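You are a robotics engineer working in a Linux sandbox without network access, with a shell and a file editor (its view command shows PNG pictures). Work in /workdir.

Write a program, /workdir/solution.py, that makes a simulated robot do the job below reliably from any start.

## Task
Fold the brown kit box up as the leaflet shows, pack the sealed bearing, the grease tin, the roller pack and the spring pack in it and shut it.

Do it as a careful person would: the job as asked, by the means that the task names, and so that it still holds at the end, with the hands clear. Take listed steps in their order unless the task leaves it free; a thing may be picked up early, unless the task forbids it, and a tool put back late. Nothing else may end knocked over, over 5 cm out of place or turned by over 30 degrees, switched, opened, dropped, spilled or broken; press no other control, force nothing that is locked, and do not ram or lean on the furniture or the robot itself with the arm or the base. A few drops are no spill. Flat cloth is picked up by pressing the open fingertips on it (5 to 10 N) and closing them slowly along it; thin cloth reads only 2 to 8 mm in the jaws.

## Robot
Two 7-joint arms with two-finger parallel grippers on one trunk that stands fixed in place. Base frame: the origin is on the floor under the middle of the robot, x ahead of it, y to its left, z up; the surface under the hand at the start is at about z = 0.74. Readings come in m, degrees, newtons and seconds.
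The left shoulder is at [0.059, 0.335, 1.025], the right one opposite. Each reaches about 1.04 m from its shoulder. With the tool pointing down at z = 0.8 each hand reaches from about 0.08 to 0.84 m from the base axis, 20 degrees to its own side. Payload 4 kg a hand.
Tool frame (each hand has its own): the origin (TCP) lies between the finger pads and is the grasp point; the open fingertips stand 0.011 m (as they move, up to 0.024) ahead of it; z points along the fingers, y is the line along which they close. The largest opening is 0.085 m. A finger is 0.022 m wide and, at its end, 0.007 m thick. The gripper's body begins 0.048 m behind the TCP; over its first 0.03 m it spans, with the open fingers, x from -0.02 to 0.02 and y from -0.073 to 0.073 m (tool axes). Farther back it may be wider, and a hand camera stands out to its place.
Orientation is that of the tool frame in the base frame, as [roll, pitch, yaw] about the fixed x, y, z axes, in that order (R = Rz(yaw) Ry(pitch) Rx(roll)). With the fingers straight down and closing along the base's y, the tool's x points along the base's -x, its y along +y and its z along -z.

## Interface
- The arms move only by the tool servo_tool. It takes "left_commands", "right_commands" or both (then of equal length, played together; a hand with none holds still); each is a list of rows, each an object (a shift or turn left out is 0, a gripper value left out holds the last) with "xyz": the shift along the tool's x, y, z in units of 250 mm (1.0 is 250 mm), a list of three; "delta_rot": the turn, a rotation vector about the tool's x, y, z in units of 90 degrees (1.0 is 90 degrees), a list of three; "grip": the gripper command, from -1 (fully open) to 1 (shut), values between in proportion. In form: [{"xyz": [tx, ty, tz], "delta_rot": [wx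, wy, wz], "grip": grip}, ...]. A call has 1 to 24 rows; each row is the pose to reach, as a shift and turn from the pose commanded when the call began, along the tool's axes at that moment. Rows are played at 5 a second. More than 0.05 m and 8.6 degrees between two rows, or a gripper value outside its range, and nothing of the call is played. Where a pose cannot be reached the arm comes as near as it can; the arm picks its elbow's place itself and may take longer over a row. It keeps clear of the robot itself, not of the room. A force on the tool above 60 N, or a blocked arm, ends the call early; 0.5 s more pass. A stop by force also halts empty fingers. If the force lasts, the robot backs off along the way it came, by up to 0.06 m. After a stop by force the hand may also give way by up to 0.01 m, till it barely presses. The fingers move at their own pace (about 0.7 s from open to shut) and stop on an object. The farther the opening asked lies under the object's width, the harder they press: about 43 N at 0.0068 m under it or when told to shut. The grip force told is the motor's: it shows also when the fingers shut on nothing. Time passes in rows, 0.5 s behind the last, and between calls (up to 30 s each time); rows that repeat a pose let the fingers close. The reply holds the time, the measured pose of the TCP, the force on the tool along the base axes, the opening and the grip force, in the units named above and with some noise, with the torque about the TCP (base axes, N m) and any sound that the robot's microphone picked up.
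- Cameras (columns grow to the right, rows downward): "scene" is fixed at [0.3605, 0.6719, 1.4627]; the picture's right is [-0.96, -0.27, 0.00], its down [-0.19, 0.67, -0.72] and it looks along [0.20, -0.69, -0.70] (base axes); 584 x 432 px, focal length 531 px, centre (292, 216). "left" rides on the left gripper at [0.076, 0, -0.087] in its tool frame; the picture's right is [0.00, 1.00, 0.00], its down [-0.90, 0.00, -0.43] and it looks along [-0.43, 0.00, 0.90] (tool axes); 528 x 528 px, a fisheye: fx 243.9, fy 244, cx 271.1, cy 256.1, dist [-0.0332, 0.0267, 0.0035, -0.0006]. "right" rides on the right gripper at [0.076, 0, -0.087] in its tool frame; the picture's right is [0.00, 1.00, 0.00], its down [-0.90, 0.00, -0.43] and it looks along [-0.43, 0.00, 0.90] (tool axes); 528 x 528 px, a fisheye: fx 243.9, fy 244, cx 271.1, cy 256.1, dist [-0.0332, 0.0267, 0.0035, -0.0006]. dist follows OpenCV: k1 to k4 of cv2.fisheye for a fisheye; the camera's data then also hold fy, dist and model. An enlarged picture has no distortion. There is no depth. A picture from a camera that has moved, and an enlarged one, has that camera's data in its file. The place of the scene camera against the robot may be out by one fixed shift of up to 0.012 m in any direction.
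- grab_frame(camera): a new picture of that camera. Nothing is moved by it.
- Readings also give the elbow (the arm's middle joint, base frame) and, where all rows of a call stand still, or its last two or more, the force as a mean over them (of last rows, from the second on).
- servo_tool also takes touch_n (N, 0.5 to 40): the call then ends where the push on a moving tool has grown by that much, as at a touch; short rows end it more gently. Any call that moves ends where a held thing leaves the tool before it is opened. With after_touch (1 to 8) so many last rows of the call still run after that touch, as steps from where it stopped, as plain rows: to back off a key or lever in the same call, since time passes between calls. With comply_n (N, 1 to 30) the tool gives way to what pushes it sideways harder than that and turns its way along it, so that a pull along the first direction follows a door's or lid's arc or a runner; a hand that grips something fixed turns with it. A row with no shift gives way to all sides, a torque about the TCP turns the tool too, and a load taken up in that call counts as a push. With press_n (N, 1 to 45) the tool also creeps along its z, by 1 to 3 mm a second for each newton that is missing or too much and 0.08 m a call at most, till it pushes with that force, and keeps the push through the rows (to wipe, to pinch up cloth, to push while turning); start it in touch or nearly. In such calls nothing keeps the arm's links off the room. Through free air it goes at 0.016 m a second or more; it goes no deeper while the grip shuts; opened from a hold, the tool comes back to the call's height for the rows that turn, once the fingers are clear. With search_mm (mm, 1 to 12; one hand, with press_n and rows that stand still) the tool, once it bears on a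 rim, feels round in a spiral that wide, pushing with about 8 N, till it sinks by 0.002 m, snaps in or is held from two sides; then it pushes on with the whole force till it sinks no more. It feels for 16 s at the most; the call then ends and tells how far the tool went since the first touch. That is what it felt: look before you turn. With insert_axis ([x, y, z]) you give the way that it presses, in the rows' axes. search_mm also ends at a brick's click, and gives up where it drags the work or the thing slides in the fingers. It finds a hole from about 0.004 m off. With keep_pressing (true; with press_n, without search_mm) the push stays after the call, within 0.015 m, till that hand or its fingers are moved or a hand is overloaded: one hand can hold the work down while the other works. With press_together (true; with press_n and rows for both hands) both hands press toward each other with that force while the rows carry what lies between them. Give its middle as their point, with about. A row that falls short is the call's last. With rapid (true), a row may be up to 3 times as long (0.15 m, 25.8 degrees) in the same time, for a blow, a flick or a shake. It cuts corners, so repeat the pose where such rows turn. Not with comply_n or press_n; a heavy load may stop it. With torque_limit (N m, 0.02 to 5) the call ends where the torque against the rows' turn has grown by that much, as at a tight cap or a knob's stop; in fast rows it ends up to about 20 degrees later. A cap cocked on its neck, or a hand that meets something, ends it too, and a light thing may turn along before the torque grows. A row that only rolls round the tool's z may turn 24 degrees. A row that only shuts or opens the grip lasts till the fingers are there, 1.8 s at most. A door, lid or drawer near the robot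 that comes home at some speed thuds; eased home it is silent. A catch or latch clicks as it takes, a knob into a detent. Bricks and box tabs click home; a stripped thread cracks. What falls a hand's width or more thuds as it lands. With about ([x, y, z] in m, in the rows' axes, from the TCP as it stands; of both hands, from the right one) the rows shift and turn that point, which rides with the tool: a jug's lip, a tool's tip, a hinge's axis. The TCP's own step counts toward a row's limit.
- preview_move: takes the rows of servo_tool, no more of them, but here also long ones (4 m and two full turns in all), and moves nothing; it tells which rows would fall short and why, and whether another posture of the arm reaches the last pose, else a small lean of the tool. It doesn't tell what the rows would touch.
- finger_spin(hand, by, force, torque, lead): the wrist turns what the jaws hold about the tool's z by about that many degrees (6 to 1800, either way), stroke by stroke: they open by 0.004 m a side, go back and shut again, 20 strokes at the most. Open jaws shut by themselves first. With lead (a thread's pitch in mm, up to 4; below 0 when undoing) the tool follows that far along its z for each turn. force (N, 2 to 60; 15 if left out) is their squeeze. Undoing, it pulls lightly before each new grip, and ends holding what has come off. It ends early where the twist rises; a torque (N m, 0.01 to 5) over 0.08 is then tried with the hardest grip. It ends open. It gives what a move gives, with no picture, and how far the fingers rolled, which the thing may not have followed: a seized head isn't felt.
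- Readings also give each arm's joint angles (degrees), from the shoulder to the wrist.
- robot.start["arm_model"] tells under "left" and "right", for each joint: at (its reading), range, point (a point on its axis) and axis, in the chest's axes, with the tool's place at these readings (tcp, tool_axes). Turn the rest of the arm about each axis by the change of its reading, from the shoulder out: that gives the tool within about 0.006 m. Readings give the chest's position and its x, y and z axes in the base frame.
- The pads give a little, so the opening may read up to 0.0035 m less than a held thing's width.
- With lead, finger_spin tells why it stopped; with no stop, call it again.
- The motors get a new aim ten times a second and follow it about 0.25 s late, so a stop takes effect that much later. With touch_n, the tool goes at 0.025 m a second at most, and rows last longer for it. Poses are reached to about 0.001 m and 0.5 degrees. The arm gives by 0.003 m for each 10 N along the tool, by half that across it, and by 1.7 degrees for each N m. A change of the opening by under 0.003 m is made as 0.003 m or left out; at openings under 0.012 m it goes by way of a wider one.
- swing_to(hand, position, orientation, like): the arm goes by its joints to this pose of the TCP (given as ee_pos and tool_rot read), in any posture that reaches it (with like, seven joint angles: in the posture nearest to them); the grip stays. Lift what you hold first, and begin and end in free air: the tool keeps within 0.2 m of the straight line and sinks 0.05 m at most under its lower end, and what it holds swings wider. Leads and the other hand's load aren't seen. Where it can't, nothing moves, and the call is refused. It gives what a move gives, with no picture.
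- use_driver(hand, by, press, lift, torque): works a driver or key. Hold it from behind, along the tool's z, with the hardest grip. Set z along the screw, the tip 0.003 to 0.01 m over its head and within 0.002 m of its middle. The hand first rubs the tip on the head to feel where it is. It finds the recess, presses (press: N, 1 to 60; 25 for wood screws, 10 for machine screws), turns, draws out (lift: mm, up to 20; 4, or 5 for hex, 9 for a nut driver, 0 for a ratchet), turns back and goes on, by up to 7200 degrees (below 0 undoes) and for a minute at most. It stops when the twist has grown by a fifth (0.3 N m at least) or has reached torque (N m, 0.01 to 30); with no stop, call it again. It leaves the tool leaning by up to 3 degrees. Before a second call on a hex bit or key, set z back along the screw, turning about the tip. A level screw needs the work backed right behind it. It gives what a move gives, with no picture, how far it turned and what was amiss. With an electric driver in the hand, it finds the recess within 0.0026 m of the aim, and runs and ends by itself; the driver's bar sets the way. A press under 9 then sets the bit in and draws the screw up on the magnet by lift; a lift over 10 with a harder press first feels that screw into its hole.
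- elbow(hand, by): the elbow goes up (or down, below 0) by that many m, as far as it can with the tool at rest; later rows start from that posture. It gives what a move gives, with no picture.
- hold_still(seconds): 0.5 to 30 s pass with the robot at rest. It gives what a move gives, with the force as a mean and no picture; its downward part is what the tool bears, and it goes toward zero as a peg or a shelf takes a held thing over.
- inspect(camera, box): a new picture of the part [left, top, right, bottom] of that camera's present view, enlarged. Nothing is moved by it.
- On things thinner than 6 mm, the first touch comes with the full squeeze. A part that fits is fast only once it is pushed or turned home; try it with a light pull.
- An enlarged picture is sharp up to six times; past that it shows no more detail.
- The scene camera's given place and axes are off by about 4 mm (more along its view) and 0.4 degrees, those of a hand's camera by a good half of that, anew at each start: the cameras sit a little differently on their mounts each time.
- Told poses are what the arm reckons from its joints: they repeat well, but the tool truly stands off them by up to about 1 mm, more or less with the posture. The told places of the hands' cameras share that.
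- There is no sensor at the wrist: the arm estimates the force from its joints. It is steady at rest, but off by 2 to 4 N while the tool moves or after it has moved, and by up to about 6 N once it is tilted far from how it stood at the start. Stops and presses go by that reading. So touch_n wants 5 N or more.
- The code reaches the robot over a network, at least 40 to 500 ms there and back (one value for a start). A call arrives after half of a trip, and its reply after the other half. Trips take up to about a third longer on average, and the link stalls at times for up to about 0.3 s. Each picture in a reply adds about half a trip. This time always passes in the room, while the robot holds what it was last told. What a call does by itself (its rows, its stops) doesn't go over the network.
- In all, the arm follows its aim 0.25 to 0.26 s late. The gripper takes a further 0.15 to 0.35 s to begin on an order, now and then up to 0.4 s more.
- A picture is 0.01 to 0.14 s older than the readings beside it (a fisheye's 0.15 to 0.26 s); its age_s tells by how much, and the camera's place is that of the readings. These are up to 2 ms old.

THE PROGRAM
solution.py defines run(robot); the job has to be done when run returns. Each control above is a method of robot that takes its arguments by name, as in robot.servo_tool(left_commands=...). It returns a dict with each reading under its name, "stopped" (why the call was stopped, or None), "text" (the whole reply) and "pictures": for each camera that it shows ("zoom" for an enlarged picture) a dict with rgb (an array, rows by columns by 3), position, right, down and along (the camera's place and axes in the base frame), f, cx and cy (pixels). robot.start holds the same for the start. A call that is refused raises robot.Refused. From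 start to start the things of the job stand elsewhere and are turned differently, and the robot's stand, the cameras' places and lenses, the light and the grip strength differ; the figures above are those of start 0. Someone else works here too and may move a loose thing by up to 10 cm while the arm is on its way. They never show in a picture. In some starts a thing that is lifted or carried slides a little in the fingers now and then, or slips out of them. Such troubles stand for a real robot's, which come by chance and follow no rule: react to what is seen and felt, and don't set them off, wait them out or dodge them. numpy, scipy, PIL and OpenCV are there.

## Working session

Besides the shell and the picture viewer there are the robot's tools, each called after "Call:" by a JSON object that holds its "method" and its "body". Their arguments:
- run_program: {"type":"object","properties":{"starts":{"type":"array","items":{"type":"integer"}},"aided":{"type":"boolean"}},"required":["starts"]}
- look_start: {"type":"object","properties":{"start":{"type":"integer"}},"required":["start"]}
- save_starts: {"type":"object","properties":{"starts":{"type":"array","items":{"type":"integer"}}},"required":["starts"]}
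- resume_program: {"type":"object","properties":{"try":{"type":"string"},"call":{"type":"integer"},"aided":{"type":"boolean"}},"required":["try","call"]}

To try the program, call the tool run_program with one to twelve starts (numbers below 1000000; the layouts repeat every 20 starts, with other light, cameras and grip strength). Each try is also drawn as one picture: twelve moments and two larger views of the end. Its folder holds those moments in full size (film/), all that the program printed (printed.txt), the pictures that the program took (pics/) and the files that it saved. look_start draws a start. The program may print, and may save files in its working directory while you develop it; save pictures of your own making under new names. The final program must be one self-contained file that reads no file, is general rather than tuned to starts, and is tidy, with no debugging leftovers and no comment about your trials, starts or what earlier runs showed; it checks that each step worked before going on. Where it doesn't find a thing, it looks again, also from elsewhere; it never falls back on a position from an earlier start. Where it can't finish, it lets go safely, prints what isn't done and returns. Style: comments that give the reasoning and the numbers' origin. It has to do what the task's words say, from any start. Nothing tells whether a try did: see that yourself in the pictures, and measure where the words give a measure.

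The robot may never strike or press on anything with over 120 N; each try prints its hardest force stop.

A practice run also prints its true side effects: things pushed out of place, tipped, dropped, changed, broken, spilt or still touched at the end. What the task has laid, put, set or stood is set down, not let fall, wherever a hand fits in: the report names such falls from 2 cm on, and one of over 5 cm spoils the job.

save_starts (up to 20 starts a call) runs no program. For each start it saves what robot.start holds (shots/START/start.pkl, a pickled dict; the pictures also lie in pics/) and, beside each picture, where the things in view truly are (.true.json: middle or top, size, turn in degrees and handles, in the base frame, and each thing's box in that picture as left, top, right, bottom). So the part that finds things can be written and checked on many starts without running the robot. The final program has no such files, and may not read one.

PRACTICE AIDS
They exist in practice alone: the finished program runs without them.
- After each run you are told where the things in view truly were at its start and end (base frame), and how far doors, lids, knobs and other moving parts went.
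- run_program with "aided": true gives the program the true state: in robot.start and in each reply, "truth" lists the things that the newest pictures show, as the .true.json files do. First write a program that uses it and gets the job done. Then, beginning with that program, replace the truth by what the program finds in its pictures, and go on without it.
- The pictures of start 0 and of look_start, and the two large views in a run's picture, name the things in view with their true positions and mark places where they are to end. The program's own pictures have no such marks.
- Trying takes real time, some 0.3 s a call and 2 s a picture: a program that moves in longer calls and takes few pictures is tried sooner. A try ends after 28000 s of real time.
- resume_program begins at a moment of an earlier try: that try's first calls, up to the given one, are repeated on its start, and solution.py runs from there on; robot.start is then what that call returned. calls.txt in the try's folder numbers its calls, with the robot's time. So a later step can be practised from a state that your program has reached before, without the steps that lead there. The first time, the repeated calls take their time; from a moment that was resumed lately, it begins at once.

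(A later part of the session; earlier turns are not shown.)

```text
truly, parts that move: brown kit box right back ear turns from 90 (shut) to 0 (open) degrees: 0 at the start, -0.1 to 172 on the way, 95.8 at the end; brown kit box right side turns from 90 (shut) to 0 (open) degrees: 0 at the start, 0 to 133.8 on the way, 89.2 at the end; brown kit box right lid wing turns from 90 (shut) to 0 (open) degrees: 0 at the start, 0 to 101.7 on the way, 87.7 at the end; brown kit box inner wall turns from 90 (shut) to 0 (open) degrees: 0 at the start, 0 to 109.3 on the way, 89.7 at the end; brown kit box wall top turns from 90 (shut) to 0 (open) degrees: -0 at the start, -0 to 98.5 on the way, 89.5 at the end; brown kit box back wall turns from 90 (shut) to 0 (open) degrees: -0 at the start, -0.1 to 90.7 on the way, 90 at the end; brown kit box front wall turns from 90 (shut) to 0 (open) degrees: -0 at the start, -0 to 98.5 on the way, 89.4 at the end; brown kit box right front ear turns from 90 (shut) to 0 (open) degrees: -0 at the start, -0 to 172 on the way, 89.6 at the end
The box is folded, packed and shut.

start 106: the program ran to its end; ended at 839 s after 370 calls; force stops 0; side effects: none; picture: runs/078_start106/film.png
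truly, at the start (base frame, m): brown kit box middle [0.527, 0.156, 0.741], turned 164.0 degrees; sealed bearing middle [0.448, 0.379, 0.749], turned 118.0 degrees; brown kit box inside top [0.526, 0.154, 0.743], turned 164.0 degrees; grease tin middle [0.733, 0.276, 0.75], turned -156.0 degrees; roller pack middle [0.476, -0.294, 0.751], turned 5.0 degrees; spring pack middle [0.422, -0.21, 0.751], turned -53.0 degrees; brown kit box inner wall middle [0.573, 0.316, 0.741], turned to 0.0 degrees (shut 90.0, open 0.0); brown kit box wall top middle [0.565, 0.289, 0.741], turned to -0.0 degrees (shut 90.0, open 0.0); brown kit box front wall middle [0.557, 0.263, 0.741], turned to -0.0 degrees (shut 90.0, open 0.0); brown kit box left front ear middle [0.66, 0.235, 0.741], turned to -0.0 degrees (shut 90.0, open 0.0); brown kit box right front ear middle [0.456, 0.293, 0.741], turned to -0.0 degrees (shut 90.0, open 0.0); brown kit box left side middle [0.629, 0.126, 0.741], turned to 0.0 degrees (shut 90.0, open 0.0); brown kit box right side middle [0.425, 0.185, 0.741], turned to 0.0 degrees (shut 90.0, open 0.0); brown kit box lid flap middle [0.439, -0.151, 0.741], turned to 0.0 degrees (shut 90.0, open 0.0); brown kit box lid middle [0.467, -0.053, 0.741], turned to 0.0 degrees (shut 90.0, open 0.0); brown kit box right lid wing middle [0.374, -0.03, 0.741], turned to 0.0 degrees (shut 90.0, open 0.0)
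truly, at the end (base frame, m): brown kit box middle [0.517, 0.14, 0.741], turned 178.0 degrees; sealed bearing middle [0.448, 0.379, 0.749], turned 118.0 degrees; brown kit box inside top [0.517, 0.138, 0.743], turned 178.0 degrees; grease tin middle [0.733, 0.276, 0.75], turned -156.0 degrees; roller pack middle [0.476, -0.294, 0.751], turned 5.0 degrees; spring pack middle [0.567, -0.29, 0.751], turned -48.0 degrees; brown kit box inner wall middle [0.52, 0.237, 0.796], turned to 71.3 degrees (shut 90.0, open 0.0); brown kit box right front ear middle [0.458, 0.226, 0.774], turned to 89.4 degrees (shut 90.0, open 0.0); brown kit box front wall middle [0.52, 0.243, 0.76], turned to 49.5 degrees (shut 90.0, open 0.0); brown kit box right back ear middle [0.449, 0.057, 0.774], turned to 85.9 degrees (shut 90.0, open 0.0); brown kit box left front ear middle [0.582, 0.221, 0.774], turned to 89.1 degrees (shut 90.0, open 0.0); brown kit box right lid wing middle [0.412, -0.077, 0.742], turned to 0.0 degrees (shut 90.0, open 0.0); brown kit box right side middle [0.427, 0.144, 0.765], turned to 70.2 degrees (shut 90.0, open 0.0); brown kit box left side middle [0.606, 0.137, 0.765], turned to 70.4 degrees (shut 90.0, open 0.0); brown kit box back wall middle [0.512, 0.029, 0.742], turned to 0.0 degrees (shut 90.0, open 0.0); brown kit box lid middle [0.508, -0.077, 0.742], turned to -0.0 degrees (shut 90.0, open 0.0)
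truly, parts that move: brown kit box inner wall turns from 90 (shut) to 0 (open) degrees: 0 at the start, 0 to 122.5 on the way, 71.3 at the end; brown kit box wall top turns from 90 (shut) to 0 (open) degrees: -0 at the start, -0 to 69.4 on the way, 34.9 at the end; brown kit box front wall turns from 90 (shut) to 0 (open) degrees: -0 at the start, -0 to 97.3 on the way, 49.5 at the end; brown kit box left front ear turns from 90 (shut) to 0 (open) degrees: -0 at the start, -0 to 172 on the way, 89.1 at the end; brown kit box right front ear turns from 90 (shut) to 0 (open) degrees: -0 at the start, -1 to 172 on the way, 89.4 at the end; brown kit box left side turns from 90 (shut) to 0 (open) degrees: 0 at the start, 0 to 133.3 on the way, 70.4 at the end; brown kit box right side turns from 90 (shut) to 0 (open) degrees: 0 at the start, 0 to 134.6 on the way, 70.2 at the end; brown kit box lid flap turns from 90 (shut) to 0 (open) degrees: 0 at the start, 0 to 0 on the way, 0 at the end
Not done: the inner wall is not rolled in

start 107: the program ran to its end; ended at 784 s after 369 calls; force stops 0; side effects: none; picture: runs/078_start107/film.png
truly, at the start (base frame, m): brown kit box middle [0.458, 0.094, 0.741], turned 153.0 degrees; sealed bearing middle [0.368, 0.309, 0.749], turned 176.0 degrees; brown kit box inside top [0.458, 0.092, 0.743], turned 153.0 degrees; grease tin middle [0.668, 0.3, 0.75], turned 169.0 degrees; roller pack middle [0.361, -0.284, 0.751], turned 72.0 degrees; spring pack middle [0.516, -0.277, 0.751], turned -130.0 degrees; brown kit box left back ear middle [0.503, -0.053, 0.741], turned to 0.0 degrees (shut 90.0, open 0.0); brown kit box wall top middle [0.521, 0.218, 0.741], turned to -0.0 degrees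 (shut 90.0, open 0.0); brown kit box left lid wing middle [0.445, -0.146, 0.741], turned to 0.0 degrees (shut 90.0, open 0.0); brown kit box front wall middle [0.508, 0.193, 0.741], turned to -0.0 degrees (shut 90.0, open 0.0); brown kit box inner wall middle [0.533, 0.243, 0.741], turned to 0.0 degrees (shut 90.0, open 0.0); brown kit box right front ear middle [0.414, 0.242, 0.741], turned to -0.0 degrees (shut 90.0, open 0.0); brown kit box left front ear middle [0.603, 0.147, 0.741], turned to -0.0 degrees (shut 90.0, open 0.0); brown kit box back wall middle [0.408, -0.005, 0.741], turned to -0.0 degrees (shut 90.0, open 0.0); brown kit box left side middle [0.553, 0.046, 0.741], turned to -0.0 degrees (shut 90.0, open 0.0); brown kit box lid middle [0.361, -0.1, 0.741], turned to -0.0 degrees (shut 90.0, open 0.0)
truly, at the end (base frame, m): brown kit box middle [0.469, 0.184, 0.741], turned -177.0 degrees; sealed bearing middle [0.595, 0.368, 0.749], turned 176.0 degrees; brown kit box inside top [0.469, 0.183, 0.743], turned -177.0 degrees; grease tin middle [0.668, 0.3, 0.75], turned 169.0 degrees; roller pack middle [0.361, -0.284, 0.751], turned 72.0 degrees; spring pack middle [0.516, -0.277, 0.751], turned -130.0 degrees; brown kit box inner wall middle [0.465, 0.282, 0.795], turned to 60.7 degrees (shut 90.0, open 0.0); brown kit box wall top middle [0.464, 0.304, 0.781], turned to 46.1 degrees (shut 90.0, open 0.0); brown kit box right front ear middle [0.404, 0.265, 0.774], turned to 88.4 degrees (shut 90.0, open 0.0); brown kit box front wall middle [0.464, 0.288, 0.76], turned to 47.7 degrees (shut 90.0, open 0.0); brown kit box right back ear middle [0.41, 0.094, 0.773], turned to 80.6 degrees (shut 90.0, open 0.0); brown kit box left front ear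 middle [0.527, 0.271, 0.774], turned to 88.5 degrees (shut 90.0, open 0.0); brown kit box right lid wing middle [0.384, -0.04, 0.742], turned to 0.0 degrees (shut 90.0, open 0.0); brown kit box right side middle [0.38, 0.18, 0.765], turned to 71.5 degrees (shut 90.0, open 0.0); brown kit box left side middle [0.559, 0.189, 0.765], turned to 71.3 degrees (shut 90.0, open 0.0); brown kit box back wall middle [0.475, 0.073, 0.742], turned to 0.0 degrees (shut 90.0, open 0.0)
truly, parts that move: brown kit box left back ear turns from 90 (shut) to 0 (open) degrees: 0 at the start, 0 to 170.9 on the way, 83.9 at the end; brown kit box wall top turns from 90 (shut) to 0 (open) degrees: -0 at the start, -0 to 98.2 on the way, 46.1 at the end; brown kit box left lid wing turns from 90 (shut) to 0 (open) degrees: 0 at the start, 0 to 0 on the way, 0 at the end; brown kit box front wall turns from 90 (shut) to 0 (open) degrees: -0 at the start, -0 to 97.5 on the way, 47.7 at the end; brown kit box inner wall turns from 90 (shut) to 0 (open) degrees: 0 at the start, 0 to 112.2 on the way, 60.7 at the end; brown kit box right front ear turns from 90 (shut) to 0 (open) degrees: -0 at the start, -1.4 to 171.2 on the way, 88.4 at the end; brown kit box left front ear turns from 90 (shut) to 0 (open) degrees: -0 at the start, -0 to 172 on the way, 88.5 at the end; brown kit box back wall turns from 90 (shut) to 0 (open) degrees: -0 at the start, -0 to 2.8 on the way, 0 at the end
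Not done: the inner wall is not rolled in

start 108: the program ran to its end; ended at 1103 s after 537 calls; force stops 0; side effects: none; picture: runs/078_start108/film.png
truly, at the start (base frame, m): brown kit box middle [0.586, 0.17, 0.741], turned 168.0 degrees; sealed bearing middle [0.491, 0.392, 0.749], turned 53.0 degrees; brown kit box inside top [0.586, 0.168, 0.743], turned 168.0 degrees; grease tin middle [0.763, 0.349, 0.75], turned 43.0 degrees; roller pack middle [0.446, -0.204, 0.751], turned -106.0 degrees; spring pack middle [0.774, -0.242, 0.751], turned -151.0 degrees; brown kit box right front ear middle [0.507, 0.302, 0.741], turned to -0.0 degrees (shut 90.0, open 0.0); brown kit box lid flap middle [0.519, -0.142, 0.741], turned to 0.0 degrees (shut 90.0, open 0.0); brown kit box right lid wing middle [0.446, -0.025, 0.741], turned to 0.0 degrees (shut 90.0, open 0.0); brown kit box inner wall middle [0.622, 0.333, 0.741], turned to 0.0 degrees (shut 90.0, open 0.0); brown kit box wall top middle [0.616, 0.306, 0.741], turned to -0.0 degrees (shut 90.0, open 0.0); brown kit box front wall middle [0.61, 0.278, 0.741], turned to -0.0 degrees (shut 90.0, open 0.0); brown kit box lid middle [0.54, -0.043, 0.741], turned to 0.0 degrees (shut 90.0, open 0.0); brown kit box right side middle [0.483, 0.192, 0.741], turned to 0.0 degrees (shut 90.0, open 0.0); brown kit box left lid wing middle [0.633, -0.066, 0.741], turned to 0.0 degrees (shut 90.0, open 0.0); brown kit box right back ear middle [0.459, 0.084, 0.741], turned to 0.0 degrees (shut 90.0, open 0.0)
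truly, at the end (base frame, m): brown kit box inside top [0.519, 0.111, 0.743], turned 179.0 degrees; brown kit box wall top middle [0.52, 0.197, 0.791], turned to 88.5 degrees (shut 90.0, open 0.0); brown kit box right front ear middle [0.467, 0.197, 0.766], turned to 89.6 degrees (shut 90.0, open 0.0); brown kit box front wall middle [0.52, 0.2, 0.766], turned to 89.4 degrees (shut 90.0, open 0.0); brown kit box lid flap middle [0.52, 0.189, 0.768], turned to 89.0 degrees (shut 90.0, open 0.0); brown kit box inner wall middle [0.52, 0.193, 0.767], turned to 90.7 degrees (shut 90.0, open 0.0); brown kit box lid middle [0.519, 0.108, 0.789], turned to 91.1 degrees (shut 90.0, open 0.0); brown kit box right lid wing middle [0.441, 0.112, 0.77], turned to 87.7 degrees (shut 90.0, open 0.0); brown kit box right side middle [0.437, 0.114, 0.766], turned to 89.3 degrees (shut 90.0, open 0.0); brown kit box back wall middle [0.518, 0.026, 0.766], turned to 89.6 degrees (shut 90.0, open 0.0); brown kit box left lid wing middle [0.596, 0.11, 0.77], turned to 87.7 degrees (shut 90.0, open 0.0); brown kit box left side middle [0.601, 0.112, 0.766], turned to 89.3 degrees (shut 90.0, open 0.0); yellow plug middle [0.469, -0.352, 0.747], turned -90.0 degrees; yellow plug middle [0.469, -0.398, 0.747], turned -90.0 degrees; yellow lead middle [0.622, -0.352, 0.743]
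truly, parts that move: brown kit box right front ear turns from 90 (shut) to 0 (open) degrees: -0 at the start, -0 to 172 on the way, 89.6 at the end; brown kit box lid flap turns from 90 (shut) to 0 (open) degrees: 0 at the start, -0.2 to 104.2 on the way, 89 at the end; brown kit box right lid wing turns from 90 (shut) to 0 (open) degrees: 0 at the start, 0 to 101.2 on the way, 87.7 at the end; brown kit box inner wall turns from 90 (shut) to 0 (open) degrees: 0 at the start, 0 to 102.8 on the way, 90.7 at the end; brown kit box wall top turns from 90 (shut) to 0 (open) degrees: -0 at the start, -0 to 98.5 on the way, 88.5 at the end; brown kit box front wall turns from 90 (shut) to 0 (open) degrees: -0 at the start, -0 to 98 on the way, 89.4 at the end; brown kit box lid turns from 90 (shut) to 0 (open) degrees: 0 at the start, -1.3 to 91.1 on the way, 91.1 at the end; brown kit box right side turns from 90 (shut) to 0 (open) degrees: 0 at the start, 0 to 133.6 on the way, 89.3 at the end
The box is folded, packed and shut.

start 109: the program ran to its end; ended at 1000 s after 498 calls; force stops 0; side effects: none; picture: runs/078_start109/film.png
truly, at the start (base frame, m): brown kit box middle [0.439, 0.063, 0.741], turned 149.0 degrees; sealed bearing middle [0.48, 0.36, 0.749], turned 136.0 degrees; brown kit box inside top [0.438, 0.062, 0.743], turned 149.0 degrees; grease tin middle [0.704, 0.237, 0.75], turned 138.0 degrees; roller pack middle [0.33, -0.337, 0.751], turned -32.0 degrees; spring pack middle [0.518, -0.227, 0.751], turned -83.0 degrees; brown kit box inner wall middle [0.526, 0.206, 0.741], turned to 0.0 degrees (shut 90.0, open 0.0); brown kit box wall top middle [0.511, 0.182, 0.741], turned to -0.0 degrees (shut 90.0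, open 0.0); brown kit box front wall middle [0.497, 0.158, 0.741], turned to -0.0 degrees (shut 90.0, open 0.0); brown kit box left lid wing middle [0.405, -0.175, 0.741], turned to 0.0 degrees (shut 90.0, open 0.0); brown kit box right front ear middle [0.407, 0.215, 0.741], turned to -0.0 degrees (shut 90.0, open 0.0); brown kit box left back ear middle [0.471, -0.086, 0.741], turned to 0.0 degrees (shut 90.0, open 0.0); brown kit box left front ear middle [0.588, 0.104, 0.741], turned to -0.0 degrees (shut 90.0, open 0.0); box leaflet middle [0.731, -0.091, 0.873], turned -89.0 degrees; yellow lead middle [0.472, -0.402, 0.743]; brown kit box lid middle [0.325, -0.122, 0.741], turned to 0.0 degrees (shut 90.0, open 0.0)
truly, at the end (base frame, m): brown kit box inside top [0.431, 0.093, 0.743], turned -170.0 degrees; brown kit box wall top middle [0.417, 0.177, 0.791], turned to 89.7 degrees (shut 90.0, open 0.0); brown kit box lid flap middle [0.418, 0.17, 0.769], turned to 88.4 degrees (shut 90.0, open 0.0); brown kit box front wall middle [0.417, 0.181, 0.766], turned to 89.4 degrees (shut 90.0, open 0.0); brown kit box inner wall middle [0.418, 0.174, 0.766], turned to 89.4 degrees (shut 90.0, open 0.0); brown kit box lid middle [0.432, 0.089, 0.79], turned to 91.6 degrees (shut 90.0, open 0.0); brown kit box right lid wing middle [0.355, 0.079, 0.771], turned to 87.7 degrees (shut 90.0, open 0.0); brown kit box right side middle [0.35, 0.081, 0.766], turned to 89.3 degrees (shut 90.0, open 0.0); brown kit box back wall middle [0.446, 0.009, 0.766], turned to 89.0 degrees (shut 90.0, open 0.0); brown kit box left lid wing middle [0.508, 0.105, 0.771], turned to 87.7 degrees (shut 90.0, open 0.0); brown kit box left side middle [0.512, 0.109, 0.766], turned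 to 89.3 degrees (shut 90.0, open 0.0); yellow plug middle [0.319, -0.402, 0.747], turned -90.0 degrees; yellow lead middle [0.472, -0.402, 0.743]; box leaflet middle [0.731, -0.091, 0.873], turned -89.0 degrees; yellow plug middle [0.319, -0.448, 0.747], turned -90.0 degrees
truly, parts that move: brown kit box inner wall turns from 90 (shut) to 0 (open) degrees: 0 at the start, 0 to 109.2 on the way, 89.4 at the end; brown kit box wall top turns from 90 (shut) to 0 (open) degrees: -0 at the start, -0 to 97.6 on the way, 89.7 at the end; brown kit box front wall turns from 90 (shut) to 0 (open) degrees: -0 at the start, -0 to 97.5 on the way, 89.4 at the end; brown kit box left lid wing turns from 90 (shut) to 0 (open) degrees: 0 at the start, 0 to 100.2 on the way, 87.7 at the end; brown kit box right front ear turns from 90 (shut) to 0 (open) degrees: -0 at the start, -0.2 to 171.2 on the way, 89.6 at the end; brown kit box left back ear turns from 90 (shut) to 0 (open) degrees: 0 at the start, -0.2 to 169.7 on the way, 96.6 at the end; brown kit box left front ear turns from 90 (shut) to 0 (open) degrees: -0 at the start, -0.1 to 169.3 on the way, 89.6 at the end; brown kit box lid turns from 90 (shut) to 0 (open) degrees: 0 at the start, -1.2 to 91.6 on the way, 91.6 at the end
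The box is folded, packed and shut.
```

```bash
cd /workdir && ls && wc -l p*.py solution.py
```

```text
__pycache__
close_e1.py
col.py
dev.py
dry.py
dry2.py
e1.py
ed.py
ev.sh
hm.py
lay.py
lg.sh
lib.py
lid.py
lk.py
mk.sh
mkres.py
mont.py
old
p1_core.py
p2_see.py
p3_bench.py
p4_plan.py
p5_job.py
p6_steps.py
ph.pkl
pics
qq.py
rc.py
rect.py
rl.py
runs
shots
solution.py
start0
t_cal.py
t_col.py
t_ik.py
t_map.py
t_map2.py
t_parts.py
t_ph.py
t_ph2.py
t_plan.py
t_survey.py
t_zoom.py
tab.py
tab2.py
top.py
topv.py
tr.sh
tray.py
true_poses.json
views
zc.py
   213 p1_core.py
   282 p2_see.py
   200 p3_bench.py
   205 p4_plan.py
   318 p5_job.py
   426 p6_steps.py
  1644 solution.py
  3288 total
```

```bash
cd /workdir && cat p6_steps.py
```

```text
def jaws_between(inner, outer):
    """Jaws that close along v, with the ends of their pads at these two places (v, z)."""
    dv, dz = np.subtract(outer, inner)
    return tip((0, *outer), down(0, 0, np.degrees(np.arctan2(-dz, dv))), min(np.hypot(dv, dz), OPEN), -1)


# Packs along the back and round parts along the front, 10 mm clear of where the wings and
# the flap come down and with room for a finger between the two rows.
SLOTS = [(PACK, 34, -38), (PACK, -34, -38), (ROUND, 33, 22), (ROUND, -33, 22)]


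class Job(Worker):
    """The leaflet's steps.  A crease is elastic up to 9 degrees and keeps 0.56 of what it is bent
    beyond that, so most panels have to be bent well past where they are to stay."""

    def __init__(self, robot):
        super().__init__(robot)
        self.felt = set()               # what the fingers have found to be in place

    def run(self):
        self.find_box()
        self.stages = [TRAY_NEEDS, LID_NEEDS]
        for s in (-1, 1):
            side = SIDE[s] + " side"
            self.arrange()
            self.insist(f"the {side} is not up", lambda: self.fold_side(s), lambda: self.box[side] > 62, [side], 6)
        for e in (1, -1):
            for s in (-1, 1):
                ear = f"{SIDE[s]} {END[e]} ear"
                self.insist(f"the {ear} is not in", lambda: self.fold_ear(s, e), lambda: self.box[ear] > 70, [ear])
        front = ["front wall", "inner wall"]
        self.insist("the front wall is not up", self.raise_front, lambda: self.box["front wall"] > 35, front, 6)
        # Breaking the fresh crease may push the box along, so that is done apart from the roll.
        self.insist("the inner wall is not bent", self.bend_front,
                    lambda: self.box["wall top"] + self.box["inner wall"] > 40, front)
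        self.insist("the inner wall is not rolled in", self.roll_front,
                    lambda: "inner wall" in self.felt and self.box["front wall"] > 75, front)
        self.insist("the tabs are not in their slots", self.seat_tabs, lambda: "tabs" in self.felt)
        self.stages = [LID_NEEDS]
        self.arrange()
        lid = ["back wall", "lid"]
        self.insist("the back wall is not raised", self.raise_lid, lambda: self.box["back wall"] > 15, lid)
        self.stages = []
        for s in (1, -1):
            wing = SIDE[s] + " wing"
            self.insist(f"the {wing} is not folded", lambda: self.fold_wing(s),
                        lambda: self.box[wing] > 35, lid + [wing])
        self.insist("the flap is not folded", self.fold_flap, lambda: self.box["flap"] > 35, lid + ["flap"])
        self.felt.discard("tabs")       # holding the box by its front wall has lifted them a little
        self.insist("the tabs are not in their slots", self.seat_tabs, lambda: "tabs" in self.felt)
        self.pack()
        self.look()
        self.insist("the lid is not bent", self.bend_lid, lambda: self.box["lid"] > 10, lid)
        self.insist("the wings are not in", self.tuck_wings,
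                    lambda: self.lid_gap() < 40, lid + ["far wing", "near wing"])
        self.insist("the flap is not in", self.tuck_flap,
                    lambda: "flap" in self.felt and self.lid_gap() < 13, lid + ["flap"])
        # The walls hide the last 4 degrees of the lid from the cameras; those are felt.
        self.insist("the lid is not shut", self.press_lid, lambda: "lid" in self.felt and self.lid_gap() < 6, lid)
        self.rise(200)

    def lid_gap(self):
        """By how many degrees the lid stands open."""
        return 180 - self.box["back wall"] - self.box["lid"]

    # ---- the tray

    def fold_side(self, s):
        """Lifts a side's edge with a rubber pad, or, once it stands high enough, bends it over."""
        name, holder, axes = SIDE[s] + " side", down(0, -s * 10, -35), down(90, s * 3)
        start, w = self.box[name], OPEN if self.box[name] < 25 else SHUT

        def finger(out, z):
            return tip((s * (81.5 + out), 0, z), axes, w, s)

        self.move(left=[shifted(finger(55, 120), 120 * Y)], right=[tip((-s * 40, -70, 110), holder)])
        self.move(left=[finger(55, 70)], right=[tip((-s * 40, 0, 100), holder)])
        # The holding finger stands in line with the other's push, or the blank would turn.
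        self.press("right", (-s * 40, 0), holder, (-s * 4, 0, 24))
        if w == OPEN:
            # The edge lies 48 mm from the crease; aiming short of that gives the pad its grip.
            arc = [finger(r * cos(a), r * sin(a) - 1 - 2 * (a == 0)) for a, r in (
                (0, 39.5), (10, 40), (20, 40), (30, 40.5), (45, 41.5), (58, 42.5), (70, 43.5)) if a >= start - 8]
            height = max(-2, 48 * sin(start) - 7)
            self.lower("left", finger(53, max(height, 6)))
            self.move(left=[finger(53, height), arc[0]], step=5, settle=1)
            # The fresh crease takes 6 N to break, which the pad holds with 9.5 mm (15 N); more after a slip.
            more = np.clip(9.5 + 0.6 * self.retries - s * (self.frame.R.T @ self.arms.lag("left"))[0], 0, 5)
            self.move(left=[shifted(pose, -s * more * X) for pose in arc], step=5)
            self.move(left=[finger(53, 43), finger(53, 70)], step=20)
            self.box[name] = 30.0
        else:
            def behind(a, r=37):        # the finger is 14 mm thick
                return finger(r * cos(a) + 7 + 1.5 * sin(a), 1.5 + r * sin(a) - 1.5 * cos(a))

            self.lower("left", finger(55.5, 15))
            # At about 147 degrees the ears would jam on the blank.
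            self.move(left=[behind(35, 40), behind(55, 39), behind(70, 38), *map(behind, (90, 110, 128, 141))],
                      step=7, settle=1)
            self.move(left=[*map(behind, (128, 110, 90)), finger(24, 42), finger(24, 90)], step=15)
            self.box[name] = 70.0
        self.move(left=[shifted(finger(24, 120), 120 * Y)], right=[tip((-s * 40, -70, 110), holder)])

    def pinch_ear(self, hand, s, e):
        """Hooks an ear round with one finger and pinches it flat against its side."""
        name = f"{SIDE[s]} {END[e]} ear"

        def finger(inward, beyond, w=44, z=26):     # from the corner of the floor
            return tip((s * (81.5 - inward), e * (83 + beyond), z), down(90 * e), w, -s * e)

        hook = [(27, 30)] if self.box[name] > 60 else [(-42, 14), (-25, 30), (-6, 40), (14, 36), (27, 20)]
        self.move(**{hand: [finger(*hook[0], z=100), finger(*hook[0], z=65)]})
        self.lower(hand, finger(*hook[0]))
        self.move(**{hand: [finger(*spot) for spot in hook[1:] + [(29, 0), (22, -18)]]}, step=10)
        self.move(**{hand: [finger(17, -21, 30), finger(12, -22, 19), finger(7.5, -22, 9)]}, step=4, settle=2)
        self.move(**{hand: [finger(22, -16, 40), finger(29, 2), finger(27, 22), finger(27, 22, z=100)]}, step=15)
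        self.box[name] = 90.0

    def fold_ear(self, s, e):
        hand, other = HANDS[::e]
        holder = down(0, 0, -e * 20)
        self.move(**{hand: [tip((s * 80, e * 140, 130), down(90 * e), 44)], other: [tip((0, -e * 90, 130), holder)]})
        self.press(other, (0, -e * 50), holder, (0, 0, 20))
        self.pinch_ear(hand, s, e)
        self.move(**{hand: [tip((0, e * 150, 130), down(90 * e), 44)], other: [tip((0, -e * 60, 110), holder)]})

    def raise_front(self):
        """Lifts the front panels' free edge a little; once a finger fits under it, swings them up."""
        R, t = placements(self.box)["inner wall"]
        edge = self.frame.local(R @ (0, 188, 0) + t)
        holder = down(0, 0, -25)

        def pad(v, z, lean=3, w=OPEN):
            return tip((0, v, z), down(0, 0, lean), w, -1)

        self.move(left=[pad(200, 120)], right=[tip((0, -30, 110), holder)])
        self.press("right", (0, -30), holder, (0, 3, 24))
        if edge[2] < 6:
            self.move(left=[pad(196, 35)])
            self.lower("left", pad(196, 6))
            self.move(left=[pad(196, -1), pad(180, -1.5)], step=5, settle=2)
            # Where the edge stopped the pad tells the preload that keeps it there.
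            felt = 180 + (self.frame.R.T @ self.arms.lag("left"))[1] - 188.5
            self.move(left=[pad(v + felt, z) for v, z in ((180, 8), (178, 16), (174, 24), (168, 34))], step=5)
            self.move(left=[pad(v + felt, z) for v, z in (
                (174, 26), (180, 18), (184, 14), (192, 14), (200, 14))], step=4)
            self.box["front wall"] = 6.0
        else:
            self.move(left=[pad(202, 35, 30, 34)], settle=2)
            self.lower("left", pad(200, 12, 30, 34))
            self.move(left=[pad(198, 3.5, 30, 34), pad(181, 3.5, 30, 34)], step=8)
            self.move(left=[pad(86.5 + 89 * cos(a), 1.5 + 89 * sin(a), lean, 34) for a, lean in (
                (10, 30), (20, 28), (35, 25), (50, 20), (70, 15), (88, 10))], step=8)
            # Against the ears the wall stops, and the next crease begins to bend.
            self.move(left=[pad(v, z, 5, 34) for v, z in ((72, 87), (60, 78), (54, 70))], step=6)
            self.move(left=[pad(v, z, 5, 34) for v, z in (
                (62, 80), (80, 88), (110, 86), (140, 78), (160, 74))], step=12)
            self.box.update({"front wall": 50.0, "wall top": 16.0, "inner wall": 6.0})
        self.move(left=[shifted(self.pose("left"), 60 * Z)], right=[tip((0, -35, 110), holder)])

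    def bend_front(self):
        """Strokes the inner wall down over the front ears.  The right hand stays on the box."""
        def hold(z, w):
            return tip((0, -84, z), down(-90), w)

        def finger(v, z):
            return tip((0, v, z), down(0, 0, 10))

        # The sides still lean out, which lifts the ears' tips into the roll.  Pressing the back
        # ears down stands both sides upright and holds the box as well.
        self.move(left=[finger(165, 135)], right=[hold(110, OPEN)])
        self.lower("right", hold(62, OPEN))
        self.move(right=[hold(44, OPEN), hold(38, 78), hold(33, 72)], step=6, settle=2)
        self.lower("left", finger(165, 62))
        self.move(left=[finger(*spot) for spot in (
            (130, 76), (100, 84), (75, 84), (58, 72), (50, 56), (48, 44), (50, 34), (55, 26))], step=6)
        self.move(left=[finger(*spot) for spot in (
            (48, 46), (52, 60), (66, 74), (90, 82), (120, 82), (135, 82), (135, 125))], step=12)
        self.box.update({"front wall": 51.0, "wall top": 42.0, "inner wall": 27.0})

    def roll_front(self):
        """Rolls the inner wall on between the jaws and pinches it upright."""
        def pinch():
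            """Brings the tabs, which drag on the floor, over their slots.  The inner pad rises
            as it pushes; if it dragged the wall down, they would wedge."""
            for v, z, outer in ((62, 7.6, 95), (68, 9, 92.5), (72, 10.3, 90.5),
                                (75, 11.2, 89), (79, 11.8, 87.5), (82, 12, 86)):
                self.move(left=[jaws_between((v, z), (outer, 12))], step=8, settle=2)
            return 6 < self.arms.measured("left").w < 11.5      # two walls with the ears' gap between

        self.felt.discard("inner wall")
        self.bend_front()
        # The outer finger backs the wall while the inner one follows the panel round.
        self.move(left=[jaws_between((105, 125), (155, 75)), jaws_between((70, 90), (122, 32))])
        self.move(left=[jaws_between((55, 90), (103, 35)), jaws_between((44, 84), (87, 36))], step=8, settle=1)
        for inner, outer in (((50, 73), 34), ((54, 66), 33), ((52, 56), 32), ((52, 45), 30), ((55, 36), 27),
                             ((61, 28), 24), ((68, 23), 21), ((75, 20), 19), ((79, 19), 18)):
            self.move(left=[jaws_between(inner, (87, outer))], step=8, settle=2)
            if self.arms.measured("left").w > max(self.arms.aim["left"].w + 6, 28):
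                break                   # the panel has jammed, but it is bent enough for the next try
        else:
            self.move(left=[jaws_between((62, 18), (98, 18))], settle=3)
            if any(pinch() for _ in range(3)):
                self.felt.add("inner wall")
                self.box.update({"front wall": 90.0, "wall top": 80.0, "inner wall": 100.0,
                                 "far side": 90.0, "near side": 90.0})
            self.move(left=[jaws_between((68, 12), (98, 12))], step=8, settle=2)
        z = max(12, fingertips(self.pose("left"))[2] - 10)
        self.move(left=[jaws_between((50, z), (108, z))], step=8, settle=2)
        self.move(left=[shifted(self.pose("left"), 90 * Z)],
                  right=[tip((0, -84, z), down(-90), OPEN) for z in (37, 70)], step=15)

    def seat_tabs(self):
        """Presses on the wall's top until the tabs click into the floor."""
        self.arms.heard = ""
        self.move(left=[tip((0, 81, 100), down()), tip((0, 81, 66), down())], settle=3)
        tare = self.arms.force("left")[2]
        for z in range(54, 33, -4):
            self.move(left=[tip((0, 81, z), down())], step=4, settle=2)
            if self.arms.force("left")[2] - tare > 24:
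                break
        top = z + self.arms.lag("left")[2]
        if "click" in self.arms.heard or 46 < top < 53:
            self.felt.add("tabs")
        self.move(left=[tip((0, 81, 66), down())], step=8)
        self.box.update({"wall top": 90.0, "inner wall": 90.0})

    # ---- the lid

    def hold_wall(self, right):
        """The left hand grips the front wall, the wrist leaning out of the other's way."""
        def grip(z, w=40):
            return tip((15, 83, z), down(0, 15), w)

        self.move(left=[grip(120)], right=[right])
        self.move(left=[grip(65)])
        self.lower("left", grip(22))
        self.move(left=[grip(22, 8)], settle=1)
        if not 6 < self.jaws("left", SHUT) < 13:
            raise Missed

    def raise_lid(self):
        """Tips the tray so that a finger gets under the lid, and swings the back wall up by it."""
        self.hold_wall(tip((-40, -160, 130), down(-90), 44))
        for s in (-1, 1):               # holding them down has unbent the back ears, which would stop the wall
            self.pinch_ear("right", s, -1)
        self.move(right=[tip((0, -250, 130), down(-45), SHUT)])
        level, pivot, tilt = self.pose("left"), np.array([0, 88, 0]), turn(X, -9)

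        def under(back, lean):
            return tip(on_lid(back, 0, 175, -9), down(0, 0, lean))

        self.move(left=[Pose(pivot + tilt @ (level.p - pivot), tilt @ level.R, SHUT)],
                  right=[tip((0, -365, 110), down(0, 0, -45))])
        self.move(right=[tip((0, -360, 14), down(0, 0, -45)), tip((0, -310, 14), down(0, 0, -45))], step=25)
        self.move(left=[level], right=[under(12, -45)], step_turn=3, settle=1)
        self.move(right=[under(*stop) for stop in ((25, -45), (45, -40), (65, -30), (80, -25), (96, -20))],
                  step=15, settle=1)
        self.move(right=[under(back, -30) for back in (80, 60, 45, 30, 20)] + [tip((0, -365, 85), down(0, 0, -30))],
                  step=20)
        self.box.update({"back wall": 28.0, "lid": 0.0})
        self.let_go()

    def fold_wing(self, s):
        """Takes a wing between the jaws and turns it to 95 degrees: bent further, it would
        no longer press on the side wall, and only that keeps the lid shut."""
        name, rest = SIDE[s] + " wing", (self.box["back wall"], self.box["lid"])
        start = self.box[name]
        self.hold_wall(shifted(wing_grip(s, *rest, start, 70, 87), 60 * Z))
        self.move(right=[wing_grip(s, *rest, start, 70, 87)])
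        self.lower("right", wing_grip(s, *rest, start, 70))
        self.move(right=[wing_grip(s, 60, 0, start, 30)], step=20)
        self.move(right=[wing_grip(s, 60, 0, start, SHUT)], settle=3)
        if self.arms.measured("right").w > 1.5:
            self.move(right=[wing_grip(s, 60, 0, fold, SHUT) for fold in (45, 70, 95)], step_turn=5, settle=1)
            self.move(right=[wing_grip(s, 60, 0, 50, SHUT)], step_turn=5)
            self.box[name] = start = 50.0
        self.jaws("right", 40)
        self.move(right=[wing_grip(s, *rest, start, 50), wing_grip(s, *rest, start, 50, 87)])
        self.let_go()

    def fold_flap(self):
        """Takes the flap between the jaws and turns it to 105 degrees, lowering the lid meanwhile."""
        def grip(back, lid, fold, w=SHUT, out=15, slope=None):
            slope = back + lid + fold if slope is None else slope
            return tip(on_lid(back, lid, 163, u=-25) + out * np.array([0, -cos(slope), sin(slope)]),
                       down(0, 0, slope - 90), w)

        rest, start = (self.box["back wall"], self.box["lid"]), self.box["flap"]
        self.hold_wall(shifted(grip(*rest, start, OPEN, 90, 45 + start), 40 * Z))
        self.move(right=[grip(*rest, start, OPEN, 90, 45 + start)])
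        self.lower("right", grip(*rest, start, OPEN, 15, 45 + start))
        self.move(right=[grip(55, 0, start, 30)], step=20)
        self.move(right=[grip(55, 0, start)], settle=3)
        end = 55, 0, start
        if self.arms.measured("right").w > 1.5:
            self.move(right=[grip(back, 0, fold) for back, fold in ((50, 25), (42, 50), (36, 75), (30, 105))],
                      step_turn=5, settle=1)
            self.move(right=[grip(30, 0, 75), grip(30, 0, 52)], step_turn=5)
            end, self.box["flap"] = (30, 0, 52), 52.0
        self.jaws("right", 40)
        self.move(right=[grip(*end, 40, 90)])
        self.let_go()

    # ---- packing and shutting

    def pack(self):
        """Fills the slots; each round begins with a look at where all four parts now are."""
        for _ in range(12):
            self.survey()
            loose, empty = list(self.bench.parts), []
            for kind, u, v in SLOTS:
                slot = Frame(*self.frame.world((u, v, 0))[:2], self.frame.yaw)
                there = [part for part in loose if part.kind is kind and apart(part, slot) < 9]
                loose = [part for part in loose if not any(part is other for other in there)]
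                if not there:
                    empty.append((kind, slot))
            if not empty:
                return
            choices = [(part, slot) for kind, slot in empty for part in loose if part.kind is kind]
            if not choices:
                raise Trouble(f"a {empty[0][0].name} was not found")

            def rank(part, slot):
                # A part that has slipped into the box may lie in another's slot.
                blocked = any(apart(other, slot) < 50 for other in loose if other is not part)
                return blocked, apart(part, self.frame) > 90, part.kind is ROUND, apart(part, slot)

            self.attempt(self.carry, *min(choices, key=lambda choice: rank(*choice)), CARD)
        raise Trouble("not all parts are packed")

    def bend_lid(self):
        """Pushes the lid from behind until the back wall stands and the lid's own crease bends."""
        axes, rest = down(0, 0, -45), (self.box["back wall"], self.box["lid"])

        def behind(back, lid, off=-9):
            return tip(on_lid(back, lid, 135, off), axes)

        self.move(right=[tip((0, -380, self.free_height()), axes)])
        self.move(right=[tip((0, -370, 80), axes), behind(*rest, -30)])
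        self.move(right=[behind(*stop) for stop in ((45, 7), (65, 7), (88, 7), (90, 20), (90, 35), (90, 50))], step=15)
        self.move(right=[behind(*stop) for stop in ((80, 42), (60, 33), (40, 25), (25, 20))], step=20)
        self.move(right=[shifted(self.pose("right"), -70 * Y)])
        self.box.update({"back wall": 44.0, "lid": 20.0})

    def tuck_wings(self):
        """A finger on each side presses the wings in and leads the lid down by them."""
        def both(*stops):
            return {hand: [wing_pusher(s, *stop) for stop in stops] for hand, s in zip(HANDS, (-1, 1))}

        rest = self.box["back wall"], self.box["lid"]
        start = both((130, *rest, 17))
        above = self.free_height() - on_lid(*rest, 105)[2]
        over = {hand: self.reachable(hand, shifted(path[0], above * Z)) for hand, path in start.items()}
        self.move(left=[shifted(over["left"], 200 * Y)], right=[shifted(over["right"], -60 * Y)])
        self.move(**{hand: [over[hand], *start[hand]] for hand in HANDS}, settle=2)
        tare = self.arms.force("right") - self.arms.force("left")
        # The wings go to about 100 degrees; under 87 they would land on the side walls.
        self.move(**both(*((u, *rest, off) for u, off in ((116, 17), (100, 21), (92, 25), (86, 28), (82, 29)))),
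                  step=6, settle=3)
        if (self.frame.R.T @ (self.arms.force("right") - self.arms.force("left") - tare))[0] < 4:    # 5 N each, if met
            self.move(**start, step=8)
            return
        self.move(**both(*((82, *stop, 29) for stop in (
            (62, 22), (84, 24), (90, 32), (90, 42), (90, 52), (90, 62), (90, 70)))), step=8, settle=1)
        self.move(**both((100, 90, 70, 29)), step=8)
        self.box.update({"back wall": 86.0, "lid": 70.0, "far wing": 87.0, "near wing": 87.0})
        self.rise(self.free_height())
        self.move(left=[shifted(self.pose("left"), 150 * Y)])

    def back_up(self, above, ceiling):
        """A finger of the right hand goes behind the back wall, so that the box cannot slide away.
        That levers the lid up by 5 degrees, so the left hand first comes down to the pose ceiling."""
        axes = down(0, 0, -30)
        self.move(left=[above], right=[tip((0, -125, self.free_height()), axes)])
        self.move(right=[tip((0, -120, 70), axes)])
        self.lower("right", tip((0, -110, 36), axes))
        self.move(left=[ceiling], step=15)
        self.move(right=[tip((0, -95, 36), axes)], step=8)

    def tuck_flap(self):
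        """One fingertip holds the lid at a known angle while the other folds the flap in behind the
        front wall; then the first presses on, and feels whether the flap has gone in."""
        def span(gap, fold, w=66):      # the outer pad ends on the flap, 25 mm from its crease
            a = gap - fold
            end = on_lid(88, 92 - gap, 163) + turn(X, a) @ (0, 25, CARD / 2)
            drop = 1.5 + 25 * sin(fold) - 1.5 * cos(fold)   # of that place under the lid's top
            return tip(end, down(0, 0, np.degrees(np.arcsin(drop / w)) - gap), w, -1)

        # At 22 degrees the flap's end swings past the wall's top; it meets that height at 14.
        gap = min(22, self.lid_gap())
        self.back_up(shifted(span(gap, 35), 70 * Z), span(gap, 35))
        self.move(left=[span(gap, fold) for fold in (53, 70, 85, 97, 107)], step=4, settle=1)
        self.move(left=[span(15, 107), span(11, 106)], step=5, settle=1)
        self.move(left=[jaws_between((5, 64), (84, 64))], step=3, settle=3)
        if self.arms.lag("left")[2] < 4:
            self.felt.add("flap")
        self.move(left=[jaws_between((5, 85), (88, 85))], right=[shifted(self.pose("right"), -20 * Y)], step=8)
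        self.box.update({"back wall": 88.0, "lid": 83.0, "flap": 90.0})

    def press_lid(self):
        def finger(z):
            return tip((0, 60, z), down(0, 0, 15))

        self.back_up(finger(125), finger(95))
        self.move(left=[finger(50)], step=3, touch=15, settle=3)
        if fingertips(self.arms.measured("left"))[2] < 55:  # shut, it lies 52 mm high, and the finger leans
            self.felt.add("lid")
        self.move(left=[finger(85)], right=[shifted(self.pose("right"), -20 * Y)], step=8)
        self.box.update({"back wall": 90.0, "lid": 90.0})


def run(robot):
    job = Job(robot)
    try:
        job.run()
        print("The box is folded, packed and shut.")
    except (Trouble, robot.Refused) as trouble:
        print("Not done:", trouble)
        try:
            job.let_go()
            job.rise(230)
        except (Trouble, robot.Refused) as further:
            print("The hands could not be taken clear:", further)
```

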